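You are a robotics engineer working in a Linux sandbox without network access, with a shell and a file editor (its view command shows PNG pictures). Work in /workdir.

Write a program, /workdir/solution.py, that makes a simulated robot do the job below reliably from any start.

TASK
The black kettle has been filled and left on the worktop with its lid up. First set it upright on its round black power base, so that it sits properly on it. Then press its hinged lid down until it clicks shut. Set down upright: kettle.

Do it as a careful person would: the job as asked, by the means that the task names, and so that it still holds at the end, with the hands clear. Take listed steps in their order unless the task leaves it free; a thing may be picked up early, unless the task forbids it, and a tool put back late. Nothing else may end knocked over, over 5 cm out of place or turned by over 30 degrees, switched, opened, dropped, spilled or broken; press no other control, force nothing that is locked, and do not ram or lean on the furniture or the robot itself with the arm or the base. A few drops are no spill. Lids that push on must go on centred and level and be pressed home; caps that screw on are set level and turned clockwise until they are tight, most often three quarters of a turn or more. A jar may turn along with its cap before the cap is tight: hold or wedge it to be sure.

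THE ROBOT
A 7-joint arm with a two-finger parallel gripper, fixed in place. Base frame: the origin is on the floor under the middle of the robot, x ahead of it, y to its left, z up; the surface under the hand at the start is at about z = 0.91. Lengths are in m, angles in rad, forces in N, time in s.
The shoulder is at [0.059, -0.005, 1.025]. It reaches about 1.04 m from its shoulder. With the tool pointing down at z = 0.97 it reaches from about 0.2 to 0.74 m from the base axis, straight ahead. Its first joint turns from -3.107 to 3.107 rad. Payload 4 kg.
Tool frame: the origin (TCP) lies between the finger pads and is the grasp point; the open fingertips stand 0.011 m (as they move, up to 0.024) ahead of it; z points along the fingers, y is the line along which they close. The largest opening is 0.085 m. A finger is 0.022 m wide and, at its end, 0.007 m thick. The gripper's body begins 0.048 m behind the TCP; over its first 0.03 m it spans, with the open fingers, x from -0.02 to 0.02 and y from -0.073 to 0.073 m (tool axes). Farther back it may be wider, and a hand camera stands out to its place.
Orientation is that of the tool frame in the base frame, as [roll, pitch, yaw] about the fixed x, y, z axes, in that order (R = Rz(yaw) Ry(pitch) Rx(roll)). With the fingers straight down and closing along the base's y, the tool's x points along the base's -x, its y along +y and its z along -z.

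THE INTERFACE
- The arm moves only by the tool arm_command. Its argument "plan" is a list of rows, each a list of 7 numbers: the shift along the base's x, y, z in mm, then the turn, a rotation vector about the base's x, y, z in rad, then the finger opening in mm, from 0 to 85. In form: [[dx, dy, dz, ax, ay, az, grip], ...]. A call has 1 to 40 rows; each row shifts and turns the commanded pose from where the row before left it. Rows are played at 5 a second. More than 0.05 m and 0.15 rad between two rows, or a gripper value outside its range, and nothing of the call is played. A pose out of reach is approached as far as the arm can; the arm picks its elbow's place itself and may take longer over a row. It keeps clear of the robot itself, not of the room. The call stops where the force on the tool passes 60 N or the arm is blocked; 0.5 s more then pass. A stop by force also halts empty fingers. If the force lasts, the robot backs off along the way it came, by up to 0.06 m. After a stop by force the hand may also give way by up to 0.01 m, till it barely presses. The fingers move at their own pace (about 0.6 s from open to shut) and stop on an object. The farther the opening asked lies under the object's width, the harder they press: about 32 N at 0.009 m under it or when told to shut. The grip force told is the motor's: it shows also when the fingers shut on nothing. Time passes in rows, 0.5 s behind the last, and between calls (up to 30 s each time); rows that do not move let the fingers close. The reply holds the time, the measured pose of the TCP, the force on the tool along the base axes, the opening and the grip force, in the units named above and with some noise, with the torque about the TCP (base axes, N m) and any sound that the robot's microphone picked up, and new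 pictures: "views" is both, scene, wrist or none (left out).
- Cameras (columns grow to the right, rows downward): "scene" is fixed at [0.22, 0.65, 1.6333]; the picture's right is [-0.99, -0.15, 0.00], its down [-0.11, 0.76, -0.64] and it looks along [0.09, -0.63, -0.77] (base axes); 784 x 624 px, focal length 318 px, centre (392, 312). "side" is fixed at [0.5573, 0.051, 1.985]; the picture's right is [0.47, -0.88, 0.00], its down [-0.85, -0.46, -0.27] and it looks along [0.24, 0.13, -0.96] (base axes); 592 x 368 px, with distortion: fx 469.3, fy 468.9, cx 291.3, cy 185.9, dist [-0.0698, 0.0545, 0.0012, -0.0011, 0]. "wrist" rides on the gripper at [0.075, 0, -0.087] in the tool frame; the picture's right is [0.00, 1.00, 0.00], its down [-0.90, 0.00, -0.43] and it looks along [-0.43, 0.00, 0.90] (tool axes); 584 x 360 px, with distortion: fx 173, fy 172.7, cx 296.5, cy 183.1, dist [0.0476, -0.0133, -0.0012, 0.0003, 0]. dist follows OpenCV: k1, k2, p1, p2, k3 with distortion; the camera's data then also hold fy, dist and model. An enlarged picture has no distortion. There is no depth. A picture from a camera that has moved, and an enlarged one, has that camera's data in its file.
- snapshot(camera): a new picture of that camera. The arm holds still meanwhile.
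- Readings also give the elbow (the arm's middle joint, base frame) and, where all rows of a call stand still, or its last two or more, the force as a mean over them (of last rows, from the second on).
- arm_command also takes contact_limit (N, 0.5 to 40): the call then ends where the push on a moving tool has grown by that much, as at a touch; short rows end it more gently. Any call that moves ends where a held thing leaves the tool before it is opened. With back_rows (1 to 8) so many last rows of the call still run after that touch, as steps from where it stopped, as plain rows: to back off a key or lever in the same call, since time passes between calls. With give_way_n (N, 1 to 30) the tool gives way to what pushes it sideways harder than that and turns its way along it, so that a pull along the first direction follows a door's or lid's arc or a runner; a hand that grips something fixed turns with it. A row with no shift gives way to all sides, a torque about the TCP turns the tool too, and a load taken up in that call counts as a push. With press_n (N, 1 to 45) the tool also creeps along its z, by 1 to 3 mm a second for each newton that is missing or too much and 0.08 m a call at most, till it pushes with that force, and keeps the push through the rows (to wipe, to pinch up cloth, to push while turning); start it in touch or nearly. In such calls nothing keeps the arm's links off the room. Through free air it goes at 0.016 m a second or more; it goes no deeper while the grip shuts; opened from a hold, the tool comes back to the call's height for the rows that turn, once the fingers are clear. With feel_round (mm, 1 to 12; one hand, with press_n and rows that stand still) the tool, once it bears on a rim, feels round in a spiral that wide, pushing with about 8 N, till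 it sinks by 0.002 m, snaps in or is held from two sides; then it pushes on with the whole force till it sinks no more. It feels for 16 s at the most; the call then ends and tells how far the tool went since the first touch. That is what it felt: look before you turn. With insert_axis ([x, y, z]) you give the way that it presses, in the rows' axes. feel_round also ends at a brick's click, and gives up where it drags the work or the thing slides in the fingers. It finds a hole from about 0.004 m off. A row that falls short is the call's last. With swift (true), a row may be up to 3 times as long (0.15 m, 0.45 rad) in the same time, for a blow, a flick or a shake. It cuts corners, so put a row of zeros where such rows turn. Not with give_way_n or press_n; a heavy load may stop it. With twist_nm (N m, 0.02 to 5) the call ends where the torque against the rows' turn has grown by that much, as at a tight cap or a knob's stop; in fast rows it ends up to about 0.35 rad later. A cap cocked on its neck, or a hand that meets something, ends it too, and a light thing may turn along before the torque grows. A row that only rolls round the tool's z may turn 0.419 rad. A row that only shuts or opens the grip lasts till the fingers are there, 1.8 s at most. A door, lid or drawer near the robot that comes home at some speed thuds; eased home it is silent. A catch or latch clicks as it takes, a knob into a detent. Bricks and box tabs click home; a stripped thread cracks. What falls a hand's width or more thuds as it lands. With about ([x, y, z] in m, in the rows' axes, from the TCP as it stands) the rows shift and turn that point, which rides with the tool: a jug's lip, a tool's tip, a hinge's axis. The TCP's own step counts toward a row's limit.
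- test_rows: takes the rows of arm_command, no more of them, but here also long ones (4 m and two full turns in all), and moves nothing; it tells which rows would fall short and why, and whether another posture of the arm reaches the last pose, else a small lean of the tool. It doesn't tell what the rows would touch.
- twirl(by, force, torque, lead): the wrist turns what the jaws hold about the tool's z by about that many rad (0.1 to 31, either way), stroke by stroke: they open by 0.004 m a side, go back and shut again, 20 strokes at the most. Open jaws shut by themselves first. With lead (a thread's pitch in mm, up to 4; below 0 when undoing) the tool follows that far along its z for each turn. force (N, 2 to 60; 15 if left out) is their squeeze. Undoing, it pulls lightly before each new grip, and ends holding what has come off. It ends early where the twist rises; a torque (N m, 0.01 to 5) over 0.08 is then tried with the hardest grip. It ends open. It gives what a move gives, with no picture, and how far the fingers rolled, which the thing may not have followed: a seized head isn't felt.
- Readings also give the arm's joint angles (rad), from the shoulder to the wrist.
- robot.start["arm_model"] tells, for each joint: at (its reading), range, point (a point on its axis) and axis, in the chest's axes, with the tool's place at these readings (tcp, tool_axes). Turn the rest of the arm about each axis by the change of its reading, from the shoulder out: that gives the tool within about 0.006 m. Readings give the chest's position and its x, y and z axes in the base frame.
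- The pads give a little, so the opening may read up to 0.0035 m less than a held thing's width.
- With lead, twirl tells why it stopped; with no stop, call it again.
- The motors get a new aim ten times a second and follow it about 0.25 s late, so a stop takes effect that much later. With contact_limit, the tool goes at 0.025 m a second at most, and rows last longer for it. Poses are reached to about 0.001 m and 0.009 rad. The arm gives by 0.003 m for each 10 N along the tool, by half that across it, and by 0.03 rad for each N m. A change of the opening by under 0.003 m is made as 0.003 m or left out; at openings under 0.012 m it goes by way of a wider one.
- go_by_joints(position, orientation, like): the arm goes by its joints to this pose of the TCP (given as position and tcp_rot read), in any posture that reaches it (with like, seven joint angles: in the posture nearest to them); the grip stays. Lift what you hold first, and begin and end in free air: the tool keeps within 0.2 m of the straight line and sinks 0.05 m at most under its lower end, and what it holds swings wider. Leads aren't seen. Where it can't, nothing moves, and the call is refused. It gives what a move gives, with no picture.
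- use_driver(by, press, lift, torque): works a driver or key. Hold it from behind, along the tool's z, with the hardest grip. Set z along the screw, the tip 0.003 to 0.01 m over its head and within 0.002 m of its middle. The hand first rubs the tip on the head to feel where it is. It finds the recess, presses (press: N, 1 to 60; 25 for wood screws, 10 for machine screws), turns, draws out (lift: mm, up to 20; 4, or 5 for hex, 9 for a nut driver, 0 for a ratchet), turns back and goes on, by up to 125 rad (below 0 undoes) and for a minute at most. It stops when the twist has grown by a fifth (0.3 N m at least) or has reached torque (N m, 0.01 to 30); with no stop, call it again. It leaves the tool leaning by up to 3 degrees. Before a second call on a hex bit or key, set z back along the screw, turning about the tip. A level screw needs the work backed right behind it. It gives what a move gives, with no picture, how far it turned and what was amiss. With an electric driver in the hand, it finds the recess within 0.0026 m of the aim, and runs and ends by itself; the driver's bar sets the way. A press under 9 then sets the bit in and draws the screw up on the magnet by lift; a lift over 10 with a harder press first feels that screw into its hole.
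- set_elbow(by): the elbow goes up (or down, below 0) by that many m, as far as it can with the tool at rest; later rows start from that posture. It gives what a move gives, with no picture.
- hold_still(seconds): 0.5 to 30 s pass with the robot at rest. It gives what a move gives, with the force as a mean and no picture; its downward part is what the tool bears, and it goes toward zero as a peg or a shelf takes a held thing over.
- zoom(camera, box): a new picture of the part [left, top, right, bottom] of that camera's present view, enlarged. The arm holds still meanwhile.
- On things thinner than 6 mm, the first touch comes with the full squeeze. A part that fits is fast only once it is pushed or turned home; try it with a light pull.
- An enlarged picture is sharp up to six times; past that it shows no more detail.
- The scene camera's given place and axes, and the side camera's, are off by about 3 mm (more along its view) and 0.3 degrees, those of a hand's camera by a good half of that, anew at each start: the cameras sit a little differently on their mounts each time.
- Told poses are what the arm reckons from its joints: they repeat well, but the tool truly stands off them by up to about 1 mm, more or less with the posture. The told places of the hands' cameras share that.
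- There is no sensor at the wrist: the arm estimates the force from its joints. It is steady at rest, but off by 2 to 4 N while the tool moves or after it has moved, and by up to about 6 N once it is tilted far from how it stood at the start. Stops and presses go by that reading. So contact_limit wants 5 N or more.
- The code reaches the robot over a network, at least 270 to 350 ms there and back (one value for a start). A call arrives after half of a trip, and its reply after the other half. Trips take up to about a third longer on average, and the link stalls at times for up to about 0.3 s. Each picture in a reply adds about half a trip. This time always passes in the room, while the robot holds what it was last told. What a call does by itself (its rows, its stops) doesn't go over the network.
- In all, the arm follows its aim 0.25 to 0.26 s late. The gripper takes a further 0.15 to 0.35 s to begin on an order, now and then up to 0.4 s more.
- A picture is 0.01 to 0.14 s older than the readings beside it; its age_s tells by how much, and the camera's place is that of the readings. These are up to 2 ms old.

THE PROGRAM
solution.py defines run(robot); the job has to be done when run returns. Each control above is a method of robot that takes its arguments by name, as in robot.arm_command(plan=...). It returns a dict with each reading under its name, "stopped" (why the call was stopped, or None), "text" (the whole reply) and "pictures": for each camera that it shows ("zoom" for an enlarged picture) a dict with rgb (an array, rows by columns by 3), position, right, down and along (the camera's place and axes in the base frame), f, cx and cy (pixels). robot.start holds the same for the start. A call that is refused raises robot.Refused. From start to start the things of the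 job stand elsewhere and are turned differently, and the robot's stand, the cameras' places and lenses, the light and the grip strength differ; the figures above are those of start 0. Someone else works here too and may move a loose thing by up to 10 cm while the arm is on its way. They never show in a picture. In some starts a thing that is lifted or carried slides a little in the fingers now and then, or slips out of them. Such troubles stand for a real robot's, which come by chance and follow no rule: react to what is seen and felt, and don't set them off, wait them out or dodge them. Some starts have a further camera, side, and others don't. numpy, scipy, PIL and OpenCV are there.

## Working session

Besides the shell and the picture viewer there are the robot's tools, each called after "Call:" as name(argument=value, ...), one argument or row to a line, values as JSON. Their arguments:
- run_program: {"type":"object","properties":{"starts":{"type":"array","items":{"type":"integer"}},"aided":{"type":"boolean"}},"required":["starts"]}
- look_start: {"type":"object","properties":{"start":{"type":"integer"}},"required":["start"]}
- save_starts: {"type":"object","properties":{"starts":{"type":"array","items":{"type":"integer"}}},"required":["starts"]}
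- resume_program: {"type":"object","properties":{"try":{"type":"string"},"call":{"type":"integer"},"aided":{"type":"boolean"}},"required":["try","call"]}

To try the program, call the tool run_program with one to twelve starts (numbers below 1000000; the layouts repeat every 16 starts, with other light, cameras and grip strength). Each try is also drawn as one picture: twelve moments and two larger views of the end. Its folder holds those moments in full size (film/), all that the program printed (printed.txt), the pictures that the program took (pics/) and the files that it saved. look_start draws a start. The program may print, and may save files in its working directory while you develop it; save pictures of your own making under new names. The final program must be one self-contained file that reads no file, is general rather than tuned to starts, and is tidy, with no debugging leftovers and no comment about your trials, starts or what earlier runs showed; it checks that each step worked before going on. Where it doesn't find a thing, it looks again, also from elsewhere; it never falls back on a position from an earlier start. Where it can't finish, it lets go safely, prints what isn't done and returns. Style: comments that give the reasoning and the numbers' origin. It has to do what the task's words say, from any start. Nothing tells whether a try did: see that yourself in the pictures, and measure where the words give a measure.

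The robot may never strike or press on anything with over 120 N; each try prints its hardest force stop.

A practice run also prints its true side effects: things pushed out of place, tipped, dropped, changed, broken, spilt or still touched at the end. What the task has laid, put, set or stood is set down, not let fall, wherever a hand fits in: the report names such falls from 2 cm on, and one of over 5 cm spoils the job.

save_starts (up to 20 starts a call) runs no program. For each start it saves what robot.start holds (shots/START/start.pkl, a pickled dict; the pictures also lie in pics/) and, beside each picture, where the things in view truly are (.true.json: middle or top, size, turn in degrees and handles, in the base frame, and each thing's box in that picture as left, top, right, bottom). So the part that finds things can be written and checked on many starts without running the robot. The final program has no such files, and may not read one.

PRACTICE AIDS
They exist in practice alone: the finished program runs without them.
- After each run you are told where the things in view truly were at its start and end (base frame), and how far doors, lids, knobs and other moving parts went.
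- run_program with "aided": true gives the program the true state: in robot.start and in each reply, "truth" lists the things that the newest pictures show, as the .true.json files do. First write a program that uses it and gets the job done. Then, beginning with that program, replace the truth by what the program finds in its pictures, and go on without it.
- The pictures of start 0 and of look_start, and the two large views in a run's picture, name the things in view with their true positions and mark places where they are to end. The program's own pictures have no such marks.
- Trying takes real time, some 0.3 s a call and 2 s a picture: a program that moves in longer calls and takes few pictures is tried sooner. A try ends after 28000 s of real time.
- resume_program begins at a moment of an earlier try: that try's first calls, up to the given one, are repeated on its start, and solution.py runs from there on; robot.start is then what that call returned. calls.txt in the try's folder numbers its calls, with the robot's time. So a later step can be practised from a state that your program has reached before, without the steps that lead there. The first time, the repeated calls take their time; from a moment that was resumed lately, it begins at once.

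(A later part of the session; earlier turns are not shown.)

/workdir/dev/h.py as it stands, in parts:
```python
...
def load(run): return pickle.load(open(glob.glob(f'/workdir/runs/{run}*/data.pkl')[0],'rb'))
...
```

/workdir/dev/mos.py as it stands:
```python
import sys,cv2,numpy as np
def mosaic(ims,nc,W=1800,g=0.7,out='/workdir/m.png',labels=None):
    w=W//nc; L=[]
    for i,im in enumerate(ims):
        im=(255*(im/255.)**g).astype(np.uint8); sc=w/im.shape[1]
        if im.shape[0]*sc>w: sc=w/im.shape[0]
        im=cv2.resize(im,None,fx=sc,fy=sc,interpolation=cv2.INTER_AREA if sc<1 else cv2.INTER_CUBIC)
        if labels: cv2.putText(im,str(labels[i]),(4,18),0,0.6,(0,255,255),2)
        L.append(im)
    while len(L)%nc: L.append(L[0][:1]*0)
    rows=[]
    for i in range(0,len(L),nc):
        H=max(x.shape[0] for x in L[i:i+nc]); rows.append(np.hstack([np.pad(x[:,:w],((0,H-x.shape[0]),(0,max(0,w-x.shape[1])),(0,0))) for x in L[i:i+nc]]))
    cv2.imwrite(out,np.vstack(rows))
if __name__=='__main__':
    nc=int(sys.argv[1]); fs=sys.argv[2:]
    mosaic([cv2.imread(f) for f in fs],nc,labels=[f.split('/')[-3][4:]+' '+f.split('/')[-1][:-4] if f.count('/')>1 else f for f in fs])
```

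```bash
cd /workdir && cat dev/clr.py | head -60; python3 - <<'E'
import pickle,numpy as np
for s in list(range(32))+[37,53,1005,999999]:
    d=pickle.load(open(f'shots/{s}/start.pkl','rb')); print(s,np.round(d['position'],2),np.round(d['elbow'],2),np.round(d['joint angles'],1),end=' | ' if s%2==0 else '\n')
E
```

```text
from h import *
from scipy.spatial import ConvexHull,cKDTree
def dense(p,s=0.003):
    H=ConvexHull(p,qhull_options='QJ'); out=[]
    for a,b,c in p[H.simplices]:
        n=int(max(np.linalg.norm(a-b),np.linalg.norm(a-c),np.linalg.norm(b-c))/s)+1
        i,j=np.mgrid[:n+1,:n+1]; m=i+j<=n; out.append(a+np.outer(i[m]/n,b-a)+np.outer(j[m]/n,c-a))
    out=np.vstack(out); return out[np.unique(np.round(out/s*1.5),axis=0,return_index=True)[1]]
def ktree(lid):
    P=kettle_parts(lid); return dict(body=cKDTree(np.vstack([dense(p) for p in P[:3]])),lid=cKDTree(np.vstack([dense(p) for p in P[3:5]])),handle=cKDTree(np.vstack([dense(p) for p in P[5:]])))
KT=ktree(LID_UP); HC={}
def hand(g):
    if g not in HC:
        P=hand_parts(g); HC[g]=(np.vstack([dense(P[i],0.004) for i in(0,2)]),np.vstack([dense(P[i],0.006) for i in(1,3,4,5,6,7,8)]))
    return HC[g]
def aim(az,pitch,roll=0):
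    z=level(np.array(az))*np.cos(pitch)-UP*np.sin(pitch); y=-level(np.array(az)+np.pi/2)
    return np.column_stack([np.cross(y,z),y,z])@turn(roll*UP)
def clear(p,R,g,T=KT):
    pads,rest=[x@R.T+p for x in hand(g)]; al=np.vstack([pads,rest]); f=lambda k,x:min(50,int(1000*T[k].query(x,distance_upper_bound=0.05)[0].clip(0,1).min()))
    return f('body',al),f('lid',al),f('handle',rest),f('handle',pads)
if __name__=='__main__':
    print('pinch: side angle, (body,lid,handle-rest,handle-pads)')
    for pitch,h,dep in ((40,0.10,0),(40,0.10,-0.008),(30,0.10,-0.008),(40,0.085,-0.008),(50,0.09,-0.008),(20,0.11,-0.008)):
        print(pitch,h,dep,[(d,)+clear(np.array([0.1255,0,h])+dep*aim(deg(180+d),deg(pitch))[:,2],aim(deg(180+d),deg(pitch)),0.042) for d in (0,20,40,60,80,90,100,110)])
    print('lift')
    for pitch,roll,h in ((30,35,0.1),(30,-35,0.1),(25,35,0.1),(20,40,0.1),(15,45,0.1),(30,35,0.09),(30,35,0.095),(40,35,.1)):
        for d in (90,100):
            R=aim(deg(180+d),deg(pitch),deg(roll)); p=np.array([0.1255,0,h])+0.003*R[:,2]; t=level(deg(180.+d))
            print(pitch,roll,h,d,'x.out %.2f'%R[0,0],[clear(p-s*t,R,0.053) for s in (0,0.015,0.03,0.05,0.08)])
0 [0.49 0.09 1.13] [ 0.2  -0.03  1.42] [-0.2  0.4 -0.6  1.2  0.2  1.6  2.8] | 1 [0.49 0.08 1.13] [ 0.21 -0.05  1.42] [-0.3  0.4 -0.8  1.2  0.3  1.6  2.7]
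2 [0.49 0.1  1.13] [ 0.2  -0.02  1.42] [-0.1  0.3 -0.5  1.2  0.2  1.6  2.8] | 3 [ 0.49 -0.11  1.13] [0.19 0.   1.42] [ 0.   0.3  0.4  1.2 -0.1  1.6 -2.8]
4 [0.49 0.07 1.13] [ 0.2  -0.05  1.42] [-0.3  0.4 -0.7  1.2  0.2  1.6  2.8] | 5 [0.49 0.1  1.13] [ 0.2  -0.03  1.42] [-0.2  0.4 -0.6  1.2  0.2  1.6  2.7]
6 [0.49 0.07 1.13] [ 0.2  -0.04  1.42] [-0.3  0.4 -0.7  1.2  0.2  1.6  2.8] | 7 [0.5  0.02 1.13] [ 0.2  -0.09  1.41] [-0.5  0.4 -0.9  1.2  0.3  1.7  2.8]
8 [0.49 0.08 1.13] [ 0.23 -0.1   1.39] [-0.5  0.5 -1.2  1.2  0.5  1.7  2.6] | 9 [0.37 0.   1.13] [ 0.15 -0.21  1.38] [-1.1  0.6 -1.9  1.6  0.6  1.7  2.4]
10 [0.49 0.08 1.13] [ 0.24 -0.1   1.4 ] [-0.5  0.5 -1.2  1.2  0.5  1.7  2.5] | 11 [0.49 0.08 1.13] [ 0.24 -0.1   1.4 ] [-0.5  0.5 -1.2  1.2  0.5  1.7  2.5]
12 [0.49 0.1  1.13] [ 0.25 -0.1   1.39] [-0.5  0.6 -1.3  1.2  0.5  1.7  2.5] | 13 [0.37 0.01 1.13] [0.11 0.18 1.4 ] [-1.9 -0.4 -1.3  1.6 -0.4  1.7 -2.5]
14 [0.49 0.06 1.13] [ 0.21 -0.06  1.42] [-0.3  0.4 -0.8  1.2  0.3  1.6  2.8] | 15 [0.37 0.04 1.13] [0.09 0.18 1.41] [-1.8 -0.4 -1.3  1.6 -0.4  1.7 -2.7]
16 [0.49 0.09 1.13] [ 0.2  -0.03  1.42] [-0.2  0.4 -0.6  1.2  0.2  1.6  2.8] | 17 [0.49 0.08 1.13] [ 0.23 -0.1   1.4 ] [-0.5  0.5 -1.2  1.2  0.5  1.7  2.6]
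18 [0.49 0.09 1.13] [ 0.25 -0.1   1.39] [-0.5  0.6 -1.3  1.2  0.5  1.7  2.5] | 19 [ 0.49 -0.11  1.13] [ 0.19 -0.    1.42] [ 0.   0.3  0.4  1.2 -0.1  1.6 -2.8]
20 [0.49 0.07 1.13] [ 0.2  -0.04  1.42] [-0.3  0.4 -0.7  1.2  0.2  1.6  2.8] | 21 [0.49 0.1  1.13] [ 0.2  -0.03  1.42] [-0.2  0.4 -0.6  1.2  0.2  1.6  2.7]
22 [0.49 0.07 1.13] [ 0.2  -0.04  1.42] [-0.3  0.4 -0.7  1.2  0.2  1.6  2.8] | 23 [0.5  0.02 1.13] [ 0.22 -0.12  1.4 ] [-0.6  0.5 -1.2  1.2  0.5  1.7  2.7]
24 [0.49 0.08 1.13] [ 0.21 -0.05  1.42] [-0.3  0.4 -0.8  1.2  0.3  1.6  2.7] | 25 [0.5  0.01 1.13] [ 0.2  -0.1   1.41] [-0.5  0.4 -0.9  1.2  0.3  1.7  2.8]
26 [0.49 0.08 1.13] [ 0.2  -0.04  1.42] [-0.2  0.4 -0.6  1.2  0.2  1.6  2.8] | 27 [0.49 0.09 1.13] [ 0.21 -0.05  1.42] [-0.3  0.4 -0.8  1.2  0.3  1.6  2.7]
28 [0.49 0.1  1.13] [ 0.25 -0.1   1.39] [-0.5  0.6 -1.3  1.2  0.5  1.7  2.5] | 29 [0.37 0.01 1.13] [ 0.15 -0.21  1.38] [ 2.  -0.6  1.2  1.6  0.5  1.8  2.4]
30 [0.49 0.06 1.13] [ 0.2  -0.06  1.42] [-0.4  0.4 -0.8  1.2  0.3  1.6  2.8] | 31 [0.37 0.03 1.13] [ 0.13 -0.16  1.41] [ 1.9 -0.5  1.2  1.6  0.4  1.7  2.5]
37 [0.49 0.1  1.13] [ 0.21 -0.05  1.41] [-0.3  0.4 -0.8  1.2  0.3  1.6  2.7]
53 [0.49 0.1  1.13] [ 0.21 -0.05  1.41] [-0.3  0.4 -0.8  1.2  0.3  1.6  2.7]
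1005 [0.37 0.01 1.13] [ 0.15 -0.21  1.38] [ 2.  -0.6  1.2  1.6  0.5  1.7  2.4]
999999 [0.37 0.04 1.13] [ 0.14 -0.18  1.4 ] [ 2.  -0.5  1.2  1.6  0.5  1.7  2.4]
```

```bash
cd /workdir && for f in dev/e[5-8].py; do echo "## $f"; head -c 1300 $f; done
```

```text
## dev/e5.py
D=np.radians
def kfull(A):
    k=A.truth['kettle']; l=A.truth['kettle lid']
    c=np.array(k['centre']); h=np.array(k['handles'][0]); p=np.array(l['pivot']); ax=np.array(l['axis'])
    a=D(k['yaw']); R,_=Rot.align_vectors([h-c,p-c,ax*0.1],[[0.094,0,0.015],[0.030,0,0.101],[0,0.1,0]]); R=R.as_matrix()
    return c-R@[0.0315,0,0.098],R
def rep(A,tag):
    c,R=kfull(A); b=np.array(A.truth['kettle base']['top']); l=A.last
    up=R[:,2]; e=unit(R[:,0]*[1,1,0])
    print(tag,'t',l['time'],'foot-base mm',((c-b)*1000).round(1),'lean(out,side) %.1f %.1f'%(np.degrees(up@e),np.degrees(up@np.cross([0,0,1],e))),'yaw',A.truth['kettle']['yaw'],'F',l['force'],'gap',l['finger_gap'],l['grip_force'],'lid',A.truth['kettle lid']['now'],'b',b,l.get('sound'))
def grasp_R(a,pitch=30,roll=35):
    e=np.array([np.cos(a),np.sin(a),0]); R0=tool_R(a-np.pi/2,D(pitch),True); R=R0@Rz(D(roll))
    return R if R[:,0]@e>0 else R0@Rz(-D(roll))
def shots(A,robot,X,r=0.2):
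    for cam in('scene','side'): A.take(zoom_at(robot,cam,X,r))
def run(robot):
    A=Arm(robot); K=Kin(robot.start['arm_model'])
    c,a=A.kettle(); b=np.array(A.truth['kettle base']['top']); e=np.array([np.cos(a),np.sin(a),0])
    # pictures of the base and kettle from the hand
    R=tool_R(D(-10),D(25),True); goj(A,K,b+[-0.28,0.05,0.17],R)
    A.r## dev/e6.py
D=np.radians
def run(robot):
    A=Arm(robot); K=Kin(robot.start['arm_model']); out=[]; Z=np.array([0,0,1.])
    def keep(tag,cam,r,zoom=False):
        if r is None: return
        A.take(r); out.append(dict(tag=tag,cam=cam,zoom=zoom,pic=r['pictures']['zoom' if zoom else cam],q=A.last['joint angles'],p=A.p,R=A.R,truth=pickle.loads(pickle.dumps(A.truth))))
    def look(tag,cams,targets):
        for cam in cams:
            r=robot.snapshot(camera=cam); keep(tag,cam,r); p=r['pictures'][cam]
            if 'k' in targets: c,a=A.kettle(); keep(tag+' k',cam,zoom_pic(robot,cam,p,c+0.15*Z+0.02*np.array([np.cos(a),np.sin(a),0]),0.19),True)
            if 'b' in targets: keep(tag+' b',cam,zoom_pic(robot,cam,p,A.truth['kettle base']['top'],0.15),True)
    for cam in robot.start['pictures']: keep('start',cam,robot.start)
    c,a=A.kettle(); b=np.array(A.truth['kettle base']['top'])
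    A.rel(-0.07*unit(A.p*[1,1,0])+0.14*Z)
    look('up',['scene','side'],'kb')
    az=np.arctan2(*(c+b)[1::-1]); d=np.array([np.cos(az),np.sin(az),0])
    goj(A,K,0.54*d+1.30*Z,tool_R(az,D(30),True))
    look('survey',['wrist'],'kb')
    az=np.arctan2(b[1],b[0]); d=np.array([np.cos(az),np.sin(az),0])
    A.to(b-0.2*d+0.3*Z,tool_R(az,D(30),True))
    A.to(b-0.15*d+0.17*Z,tool_R(az,D(30),True))
    look('near',['## dev/e7.py
D=np.radians
def run(robot):
    A=Arm(robot); K=Kin(robot.start['arm_model']); out=[]; Z=np.array([0,0,1.])
    def keep(tag,cam,r,zoom=False):
        if r is None: return
        A.take(r); out.append(dict(tag=tag,cam=cam,zoom=zoom,pic=r['pictures']['zoom' if zoom else cam],q=A.last['joint angles'],p=A.p,R=A.R,gap=A.last['finger_gap'],truth=pickle.loads(pickle.dumps(A.truth))))
    A.rel(-0.07*unit(A.p*[1,1,0])+0.14*Z)
    cam=robot.start['pictures']['scene']; C=np.array(cam['position'])
    P=np.array([0.55,0.05,1.27]); v=unit(P-C); 
    z=unit(np.cross(Z,v)); y=v; 
    if z[0]<0: z=-z
    R=np.column_stack([np.cross(y,z),y,z])
    goj(A,K,P,R)
    for g in (85,53,0):
        A.rel([0,0,0],grip=g,hold=6); keep('side %d'%g,'scene',zoom_at(robot,'scene',P-0.12*z,0.2),True)
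    R2=R@Rz(np.pi/2)
    if R2[2,0]<0: R2=R@Rz(-np.pi/2)
    A.to(P,R2,hold=3)
    for g in (0,23,39,45,53,85):
        A.rel([0,0,0],grip=g,hold=6); keep('top %d'%g,'scene',zoom_at(robot,'scene',P-0.06*z,0.13),True); keep('w %d'%g,'wrist',robot.snapshot(camera='wrist'))
    R3=R2@Rz(np.pi*0.999)
    try:
        goj(A,K,P,R3); A.rel([0,0,0],grip=53,hold=6); keep('under','scene',zoom_at(robot,'scene',P-0.12*z,0.2),True)
    except Exception as e: print(e)
    pickle.dump(out,open('data.pkl','wb'))
## dev/e8.py
D=np.radians
def run(robot):
    A=Arm(robot); K=Kin(robot.start['arm_model']); Z=np.array([0,0,1.])
    c,a=A.kettle(); b=np.array(A.truth['kettle base']['top']); b0=b.copy()
    A.rel(-0.07*unit(A.p*[1,1,0])+0.14*Z)
    az=np.arctan2(b[1],b[0]); d=np.array([np.cos(az),np.sin(az),0])
    goj(A,K,0.54*d+1.30*Z,tool_R(az,D(30),True))
    A.to(b-0.2*d+0.3*Z,tool_R(az,D(30),True))
    def shot(tag,wrist=False):
        for cam in('scene','side'): A.take(zoom_at(robot,cam,b0+0.03*Z,0.16))
        B=A.truth['kettle base']; print(tag,np.array(B['top'])-b0,B['yaw'],B.get('tilt'),A.last['force'],A.last['finger_gap'],A.last['grip_force'])
    shot('start')
    ex=D(A.truth['kettle base']['yaw']+87); e=np.array([np.cos(ex),np.sin(ex),0]); right=np.cross(Z,e)
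    R=tool_R(az-D(15),D(50),True); low=0.024*R[:,2]-0.011*R[:,0]
    g=b+0.02*e+0.02*right+0.004*Z
    A.to(g+0.1*Z-0.05*d-low,R,grip=70); A.to(g-low,R,step=0.01,hold=2,views='wrist'); shot('down')
    A.rel([0,0,0],grip=0,hold=5,views='wrist'); shot('pinched')
    A.rel([0,0,0.012],step=0.004)
    for i in range(3):
        A.rel(0.03*right+0.008*e,step=0.005,hold=2); shot('aside')
    A.rel([0,0,-0.024],step=0.005,hold=2); shot('low')
    A.rel([0,0,0],grip=30,hold=4); A.rel(-0.06*R[:,2],step=0.01); 
    A.to(b-0.15*d+0.17*Z,tool_R(a
```

```bash
cd /workdir && cat runs/012_start14/printed.txt | cut -c1-160; ls runs/012_start14/pics | tr '\n' ' '; python3 dev/mos.py 4 $(ls runs/012_start14/pics/*.png | awk 'NR%1==0' | tail -n 16)
```

```text
goj [-0.24 -0.03  0.    2.37  0.2  -0.33 -0.16] 0.0 9.4 [-0.353, -0.03, -0.105, 2.368, 0.201, -0.34, -0.161] [0.046, -0.0001, 1.4448] None
at t 25.0 foot-base mm [-103.4  296.8  -17. ] lean(out,side) 0.1 -0.1 yaw 108.0 F [1.9, -0.3, -1.8] gap 0.0531 0.0 lid 81.9 b [ 0.823 -0.149  0.927] None
shut t 28.5 foot-base mm [-104.2  296.   -14.9] lean(out,side) 1.9 0.3 yaw 107.0 F [1.0, 2.2, -0.5] gap 0.0435 15.7 lid 82.0 b [ 0.823 -0.149  0.927] None
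lift t 30.9 foot-base mm [-102.6  297.4   -0.1] lean(out,side) 1.6 -0.5 yaw 109.0 F [1.3, 0.7, -14.9] gap 0.0444 18.7 lid 81.9 b [ 0.823 -0.149  0.927] None
way t 34.0 foot-base mm [-156.5  154.2   -2.1] lean(out,side) 1.6 -0.8 yaw 101.0 F [0.1, -0.2, -15.1] gap 0.0444 19.4 lid 81.9 b [ 0.823 -0.149  0.927] None
over (0, 0) t 42.5 foot-base mm [-8.8 16.7 20.8] lean(out,side) 3.0 -1.1 yaw 101.0 F [0.7, -1.3, -14.0] gap 0.0444 24.9 lid 81.9 b [ 0.83  -0.166  0.927] None
STOP stopped in row 11: the force on the tool changed by as much as was asked; the commanded pose now lies on the row's line, as far along as the tool got
down t 47.8 foot-base mm [-6.7 13.8 12. ] lean(out,side) 4.8 -1.2 yaw 102.0 F [1.0, 0.4, -7.8] gap 0.0435 15.0 lid 81.9 b [ 0.83  -0.166  0.927] None
open t 50.8 foot-base mm [-11.5   6.7   6.9] lean(out,side) 4.2 -4.6 yaw 103.0 F [2.3, -2.3, -2.1] gap 0.0531 0.6 lid 81.9 b [ 0.834 -0.164  0.927] None
STOP stopped in row 3: the held thing left the tool; the commanded pose is now the measured one
over (0.003, 0) t 60.2 foot-base mm [-6.8  8.7 19.7] lean(out,side) 2.5 -3.8 yaw 102.0 F [0.3, -0.1, -13.9] gap 0.0432 18.3 lid 81.9 b [ 0.834 -0.159  0.927] No
down t 63.6 foot-base mm [-3.8  5.   6.2] lean(out,side) 4.9 -3.3 yaw 103.0 F [0.2, 1.0, -4.1] gap 0.042 15.4 lid 81.9 b [ 0.834 -0.159  0.927] None
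open t 68.3 foot-base mm [-2.5  7.1  4.4] lean(out,side) 3.7 -2.9 yaw 103.0 F [1.4, -0.5, -1.1] gap 0.0536 0.0 lid 81.8 b [ 0.834 -0.159  0.927] None
STOP stopped in row 6: the held thing left the tool; the commanded pose is now the measured one
STOP stopped in row 3: the held thing left the tool; the commanded pose is now the measured one
STOP stopped in row 3: the held thing left the tool; the commanded pose is now the measured one
over (0, 0.005) t 77.8 foot-base mm [-5.8 10.4  9.1] lean(out,side) 4.7 -3.4 yaw 104.0 F [1.9, 0.0, -13.4] gap 0.038 11.3 lid 82.0 b [ 0.834 -0.149  0.927] None
down t 81.2 foot-base mm [-5.7  5.6  6.9] lean(out,side) 5.9 -2.8 yaw 104.0 F [1.2, -2.3, -0.4] gap 0.0403 1.4 lid 82.0 b [ 0.834 -0.149  0.927] None
open t 83.8 foot-base mm [-6.4  6.7  4.2] lean(out,side) 3.5 -2.4 yaw 104.0 F [1.2, -1.4, -1.9] gap 0.0536 0.5 lid 82.0 b [ 0.834 -0.149  0.927] None
over (-0.007, 0) t 93.9 foot-base mm [-8.   2.  11.5] lean(out,side) -3.6 -9.3 yaw 109.0 F [0.8, 0.2, -12.0] gap 0.042 16.3 lid 81.8 b [ 0.833 -0.144  0.927] No
STOP stopped in row 12: the held thing left the tool; the commanded pose is now the measured one
down t 97.5 foot-base mm [ 5.3 -1.6 -1.1] lean(out,side) -0.2 0.0 yaw 102.0 F [1.4, -1.0, -0.1] gap 0.0397 0.0 lid 82.0 b [ 0.834 -0.144  0.927] None
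open t 100.1 foot-base mm [ 5.3 -1.6 -1.1] lean(out,side) -0.2 0.0 yaw 102.0 F [1.5, -0.9, 0.1] gap 0.0536 0.1 lid 82.0 b [ 0.834 -0.144  0.927] None
over (0, -0.01) t 109.5 foot-base mm [ 6.  -0.5 -1. ] lean(out,side) 0.0 0.2 yaw 104.0 F [0.9, -0.6, -0.2] gap 0.0397 0.0 lid 81.9 b [ 0.835 -0.144  0.927] None
down t 112.9 foot-base mm [ 6.  -0.5 -1. ] lean(out,side) 0.0 0.2 yaw 104.0 F [0.6, -1.2, 0.1] gap 0.0397 0.1 lid 81.9 b [ 0.835 -0.144  0.927] None
open t 115.5 foot-base mm [ 6.1 -0.5 -1. ] lean(out,side) 0.0 0.1 yaw 104.0 F [-0.9, 1.5, 0.2] gap 0.0536 0.0 lid 81.9 b [ 0.835 -0.144  0.927] None
over (0, 0) t 124.9 foot-base mm [ 6.1 -0.5 -1. ] lean(out,side) 0.0 0.1 yaw 104.0 F [0.1, -1.3, -0.7] gap 0.0397 0.1 lid 81.9 b [ 0.835 -0.144  0.927] None
down t 130.4 foot-base mm [ 6.1 -0.5 -1. ] lean(out,side) 0.0 0.1 yaw 104.0 F [0.7, -1.0, -0.5] gap 0.0397 0.0 lid 81.9 b [ 0.835 -0.144  0.927] None
open t 133.0 foot-base mm [ 6.1 -0.5 -1. ] lean(out,side) 0.0 0.1 yaw 104.0 F [0.7, -0.9, -0.4] gap 0.0536 0.1 lid 81.9 b [ 0.835 -0.144  0.927] None
free t 149.3 foot-base mm [ 6.1 -0.5 -1. ] lean(out,side) 0.0 0.1 yaw 104.0 F [2.2, -0.7, -1.1] gap 0.0536 0.1 lid 81.9 b [ 0.835 -0.144  0.927] None
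push 75 t 156.4 foot-base mm [ 6.1 -0.5 -1. ] lean(out,side) 0.0 0.1 yaw 104.0 F [1.6, 0.4, -1.6] gap 0.0 22.2 lid 81.9 b [ 0.835 -0.144  0.927] None
push 65 t 158.0 foot-base mm [ 6.1 -0.5 -1. ] lean(out,side) 0.0 0.1 yaw 104.0 F [1.5, -0.5, -1.7] gap 0.0 22.6 lid 76.9 b [ 0.835 -0.144  0.927] None
push 55 t 159.7 foot-base mm [ 6.1 -0.5 -1. ] lean(out,side) 0.0 0.1 yaw 104.0 F [0.8, -0.4, -1.1] gap 0.0 22.0 lid 2.9 b [ 0.835 -0.144  0.927] None
push 45 t 161.4 foot-base mm [ 6.1 -0.5 -1. ] lean(out,side) 0.0 0.1 yaw 104.0 F [1.8, 0.8, -1.1] gap 0.0 21.8 lid 2.9 b [ 0.835 -0.144  0.927] None
push 35 t 163.1 foot-base mm [ 6.1 -0.5 -1. ] lean(out,side) 0.0 0.1 yaw 104.0 F [0.9, -0.2, -0.8] gap 0.0 22.2 lid 2.9 b [ 0.835 -0.144  0.927] None
time: 163.1
position: [0.7952, -0.1353, 1.2068]
tcp_rot: [3.135, -1.133, 0.249]
force: [0.9, -0.2, -0.8]
ft_torque: [0.26, -0.13, -0.41]
finger_gap: 0.0
grip_force: 22.2
joint angles: [-3.046, -0.674, -2.053, 1.246, 1.45, -1.176, -1.735]
elbow: [0.3239, 0.0398, 1.3499]
joints allow a turn about the tool's z of: [1.222, -4.887]
chest position: [0.0001, -0.0001, 1.0247]
chest axes: [[1.0, 0.0, 0.0], [0.0, 1.0, 0.0], [0.0, 0.0, 1.0]]
knob [ 0.002 -0.011  0.226]
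STOP stopped in row 12: the force on the tool changed by as much as was asked; the commanded pose now lies on the row's line, as far along as the tool got
press t 169.5 foot-base mm [ 6.1 -0.5 -1. ] lean(out,side) 0.0 0.1 yaw 104.0 F [0.2, 0.5, 0.9] gap 0.0 22.5 lid 2.6 b [ 0.835 -0.144  0.927] None
[ 0.002 -0.011  0.23 ] []
STOP stopped in row 6: the force on the tool changed by as much as was asked; the commanded pose now lies on the row's line, as far along as the tool got
press t 171.8 foot-base mm [ 6.1 -0.5 -1. ] lean(out,side) 0.0 0.1 yaw 104.0 F [2.0, 0.1, 2.5] gap 0.0 19.0 lid -0.0 b [ 0.835 -0.144  0.927] None
[ 0.002 -0.012  0.227] ['heard: click']
STOP stopped in row 9: the force on the tool changed by as much as was asked; the commanded pose now lies on the row's line, as far along as the tool got
press t 174.7 foot-base mm [ 6.1 -0.5 -1. ] lean(out,side) 0.0 0.1 yaw 104.0 F [1.7, -0.6, 1.5] gap 0.0 19.0 lid -0.0 b [ 0.835 -0.144  0.927] None
[ 0.002 -0.012  0.227] []
STOP stopped in row 12: the force on the tool changed by as much as was asked; the commanded pose now lies on the row's line, as far along as the tool got
press t 178.1 foot-base mm [ 6.1 -0.5 -1. ] lean(out,side) 0.0 0.1 yaw 104.0 F [-0.6, 0.3, 3.0] gap 0.0 19.3 lid -0.0 b [ 0.835 -0.144  0.927] None
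[ 0.001 -0.012  0.226] []
end t 179.6 foot-base mm [ 6.1 -0.5 -1. ] lean(out,side) 0.0 0.1 yaw 104.0 F [0.5, -0.8, -1.3] gap 0.0 21.7 lid -0.0 b [ 0.835 -0.144  0.927] None
000_scene.json 000_scene.png 000_side.json 000_side.png 000_wrist.json 000_wrist.png 003_wrist.json 003_wrist.png 004_zoom.json 004_zoom.png 005_wrist.json 005_wrist.png 006_zoom.json 006_zoom.png 009_wrist.json 009_wrist.png 010_zoom.json 010_zoom.png 011_wrist.json 011_wrist.png 013_scene.json 013_scene.png 013_wrist.json 013_wrist.png 014_scene.json 014_scene.png 015_scene.json 015_scene.png 015_wrist.json 015_wrist.png 016_scene.json 016_scene.png 017_scene.json 017_scene.png 018_scene.json 018_scene.png 019_scene.json 019_scene.png 020_zoom.json 020_zoom.png 021_zoom.json 021_zoom.png 022_wrist.json 022_wrist.png 023_scene.json 023_scene.png 024_scene.json 024_scene.png 025_zoom.json 025_zoom.png 026_zoom.json 026_zoom.png 028_scene.json 028_scene.png 029_scene.json 029_scene.png 030_scene.json 030_scene.png 031_scene.json 031_scene.png 032_scene.json 032_scene.png 033_zoom.json 033_zoom.png 034_zoom.json 034_zoom.png 036_scene.json 036_scene.png 037_scene.json 037_scene.png 038_scene.json 038_scene.png 039_scene.json 039_scene.png 040_scene.json 040_scene.png 041_zoom.json 041_zoom.png 042_zoom.json 042_zoom.png 044_scene.json 044_scene.png 045_scene.json 045_scene.png 046_scene.json 046_scene.png 047_scene.json 047_scene.png 048_scene.json 048_scene.png 049_zoom.json 049_zoom.png 050_zoom.json 050_zoom.png 052_scene.json 052_scene.png 053_scene.json 053_scene.png 054_scene.json 054_scene.png 055_scene.json 055_scene.png 056_scene.json 056_scene.png 057_zoom.json 057_zoom.png 058_zoom.json 058_zoom.png 060_scene.json 060_scene.png 061_scene.json 061_scene.png 062_scene.json 062_scene.png 063_zoom.json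 063_zoom.png 064_zoom.json 064_zoom.png 065_wrist.json 065_wrist.png 066_scene.json 066_scene.png 067_scene.json 067_scene.png 068_zoom.json 068_zoom.png 069_zoom.json 069_zoom.png 071_scene.json 071_scene.png 072_scene.json 072_scene.png 075_scene.json 075_scene.png 075_wrist.json 075_wrist.png 076_scene.json 076_scene.png 076_wrist.json 076_wrist.png 077_zoom.json 077_zoom.png 078_zoom.json 078_zoom.png 080_scene.json 080_scene.png 081_scene.json 081_scene.png 082_scene.json 082_scene.png 083_scene.json 083_scene.png 084_scene.json 084_scene.png 085_scene.json 085_scene.png 085_wrist.json 085_wrist.png 086_zoom.json 086_zoom.png 087_zoom.json 087_zoom.png 088_scene.json 088_scene.png 089_scene.json 089_scene.png 090_scene.json 090_scene.png 091_scene.json 091_scene.png 092_scene.json 092_scene.png 092_wrist.json 092_wrist.png 093_zoom.json 093_zoom.png 094_zoom.json 094_zoom.png 095_scene.json 095_scene.png 095_wrist.json 095_wrist.png 096_zoom.json 096_zoom.png 097_zoom.json 097_zoom.png 
```

View /workdir/m.png

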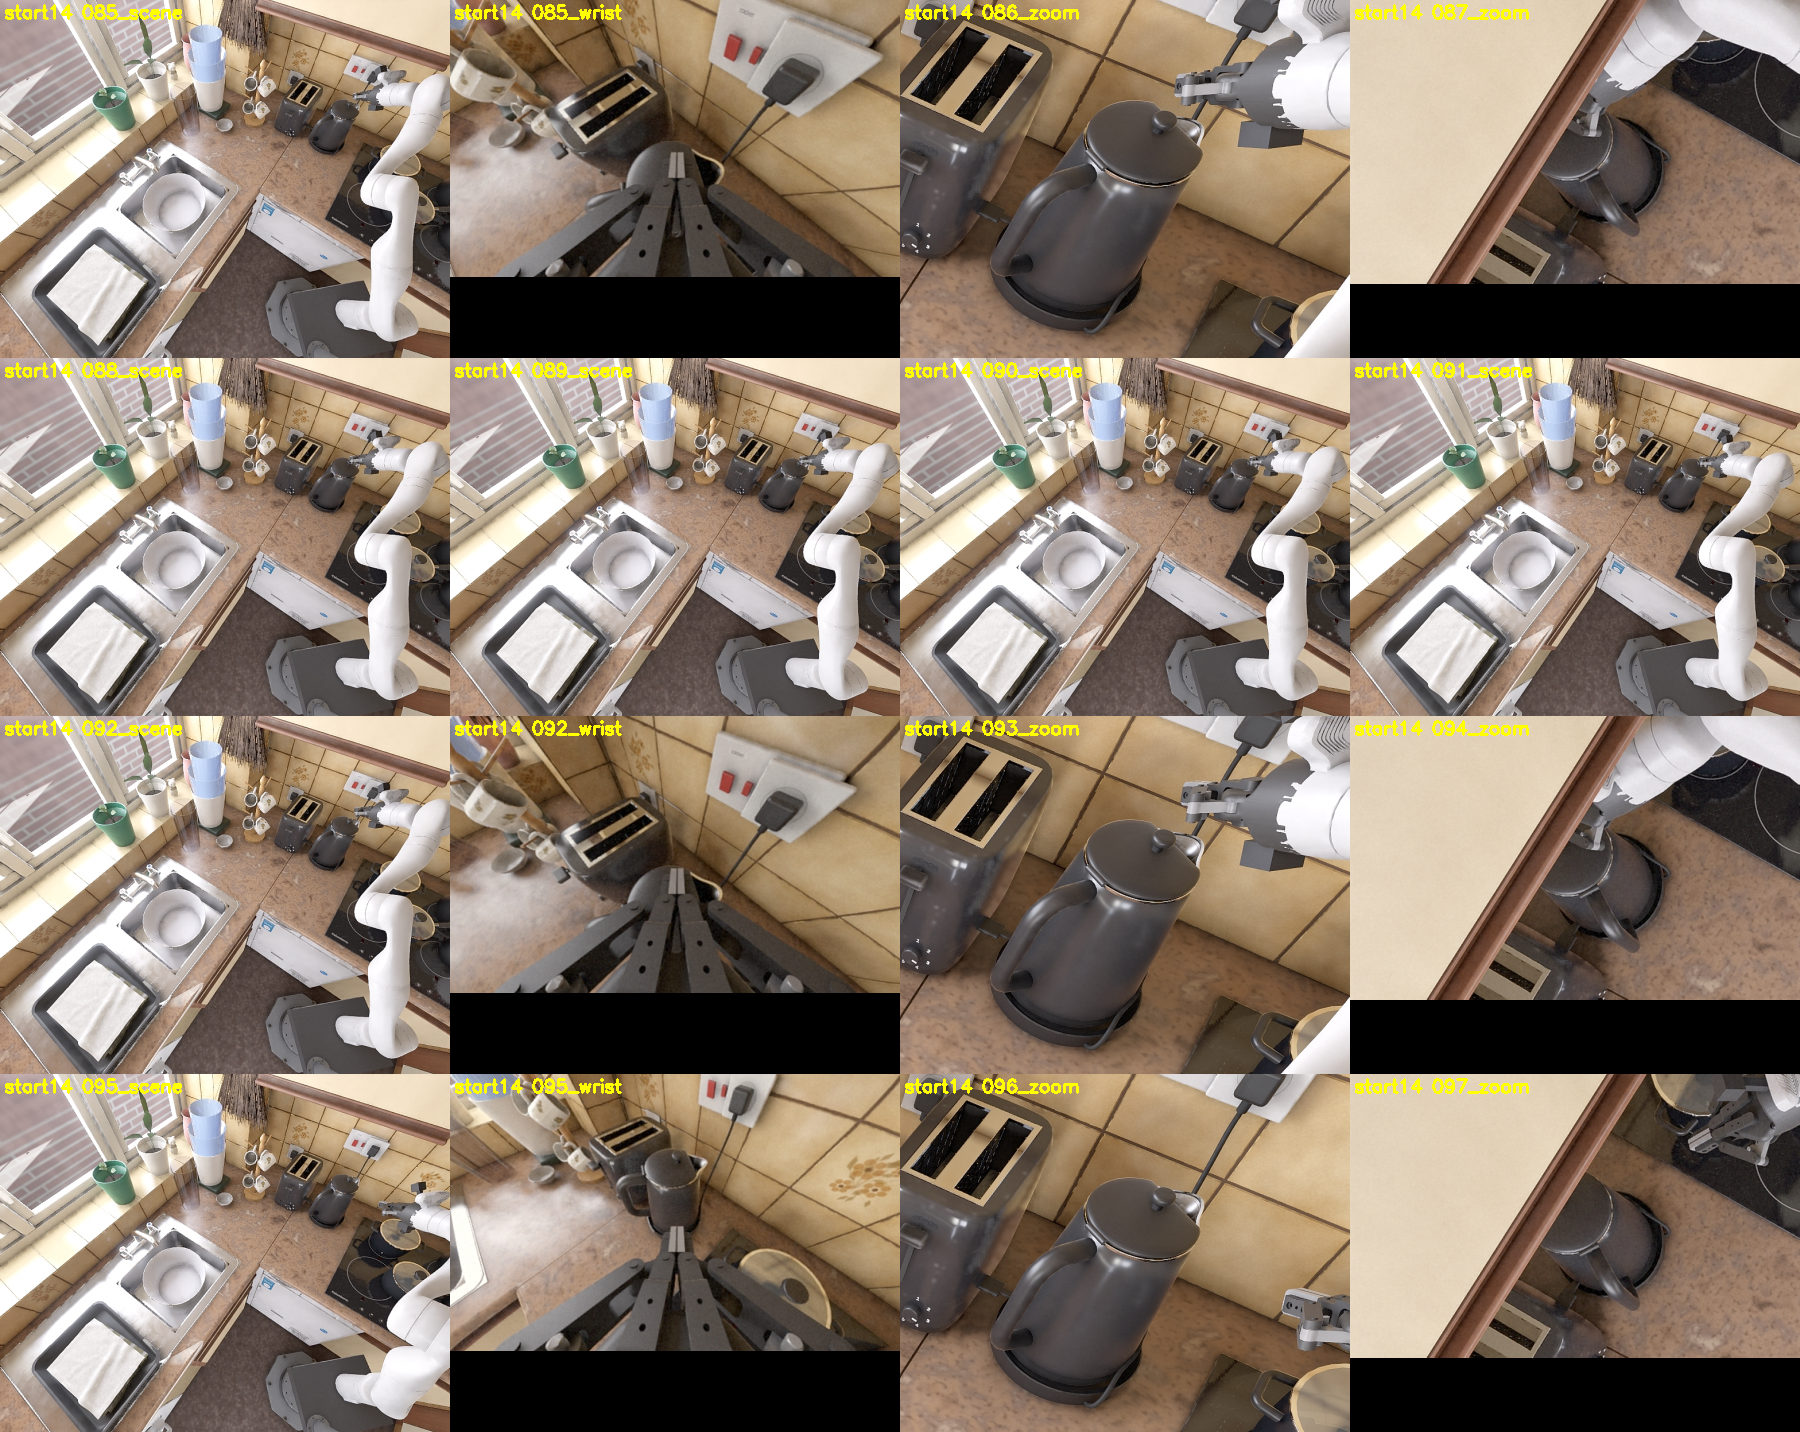

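```bash
cd /workdir && for r in 016_start13 016_start14; do cat runs/$r/printed.txt | cut -c1-140; done; python3 dev/mos.py 6 $(ls runs/016_start14/pics/*zoom.png | awk 'NR%2==1' | head -n 12) $(ls runs/016_start13/pics/*zoom.png | awk 'NR%2==1' | head -n 12)
```

```text
goj [-0.31 -0.24  0.01  1.74 -0.11  0.59  0.13] 0.0 11.2 [-0.316, -0.239, 0.003, 1.744, -0.12, 0.592, 0.14] [-0.0357, 0.026, 1.434] None
start [0. 0. 0.] 52.0 0 [-2.7, 3.8, -1.1] 0.0852 0.1
down [0. 0. 0.] 52.0 0 [-3.4, 3.5, -0.7] 0.0703 0.2
pinched [0. 0. 0.] 52.0 0 [-3.9, 3.4, 0.0] 0.0012 31.3
aside [0. 0. 0.] 52.0 0 [1.0, 3.8, -1.9] 0.0012 31.2
aside [-0.007 -0.008  0.   ] 60.0 0 [11.0, 5.0, 10.2] 0.0017 32.0
aside [-0.01  -0.012  0.   ] 65.0 0 [25.0, 5.5, 15.8] 0.0007 31.5
low [-0.01  -0.012  0.   ] 65.0 0 [25.4, 6.3, 24.4] 0.0005 31.4
free [-0.034 -0.003  0.003] 93.0 2 [-1.5, 2.9, -0.9] 0.03 0.0
goj [-0.23 -0.24  0.01  1.74 -0.08  0.59  0.1 ] 0.0 10.8 [-0.246, -0.239, -0.014, 1.738, -0.08, 0.602, 0.091] [-0.038, 0.0189, 1.4341] None
start [0. 0. 0.] 58.0 0 [0.1, -1.3, 1.1] 0.0853 0.0
down [0. 0. 0.] 58.0 0 [1.5, -0.3, 0.1] 0.0705 0.1
pinched [-0.001 -0.001  0.   ] 60.0 0 [1.3, 0.3, 0.7] 0.0 25.5
aside [-0.013 -0.017  0.002] 74.0 1 [0.9, 0.3, -1.1] 0.0 25.2
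aside [-0.033 -0.025  0.001] 81.0 1 [1.6, -0.7, 0.0] 0.0 25.0
aside [-0.054 -0.034  0.003] 88.0 2 [6.6, -1.5, 1.3] 0.0 23.7
low [-0.055 -0.034  0.   ] 88.0 0 [13.0, -5.6, 11.4] 0.0 23.8
free [-0.055 -0.035  0.   ] 89.0 0 [0.5, -1.0, -0.8] 0.0299 0.0
```

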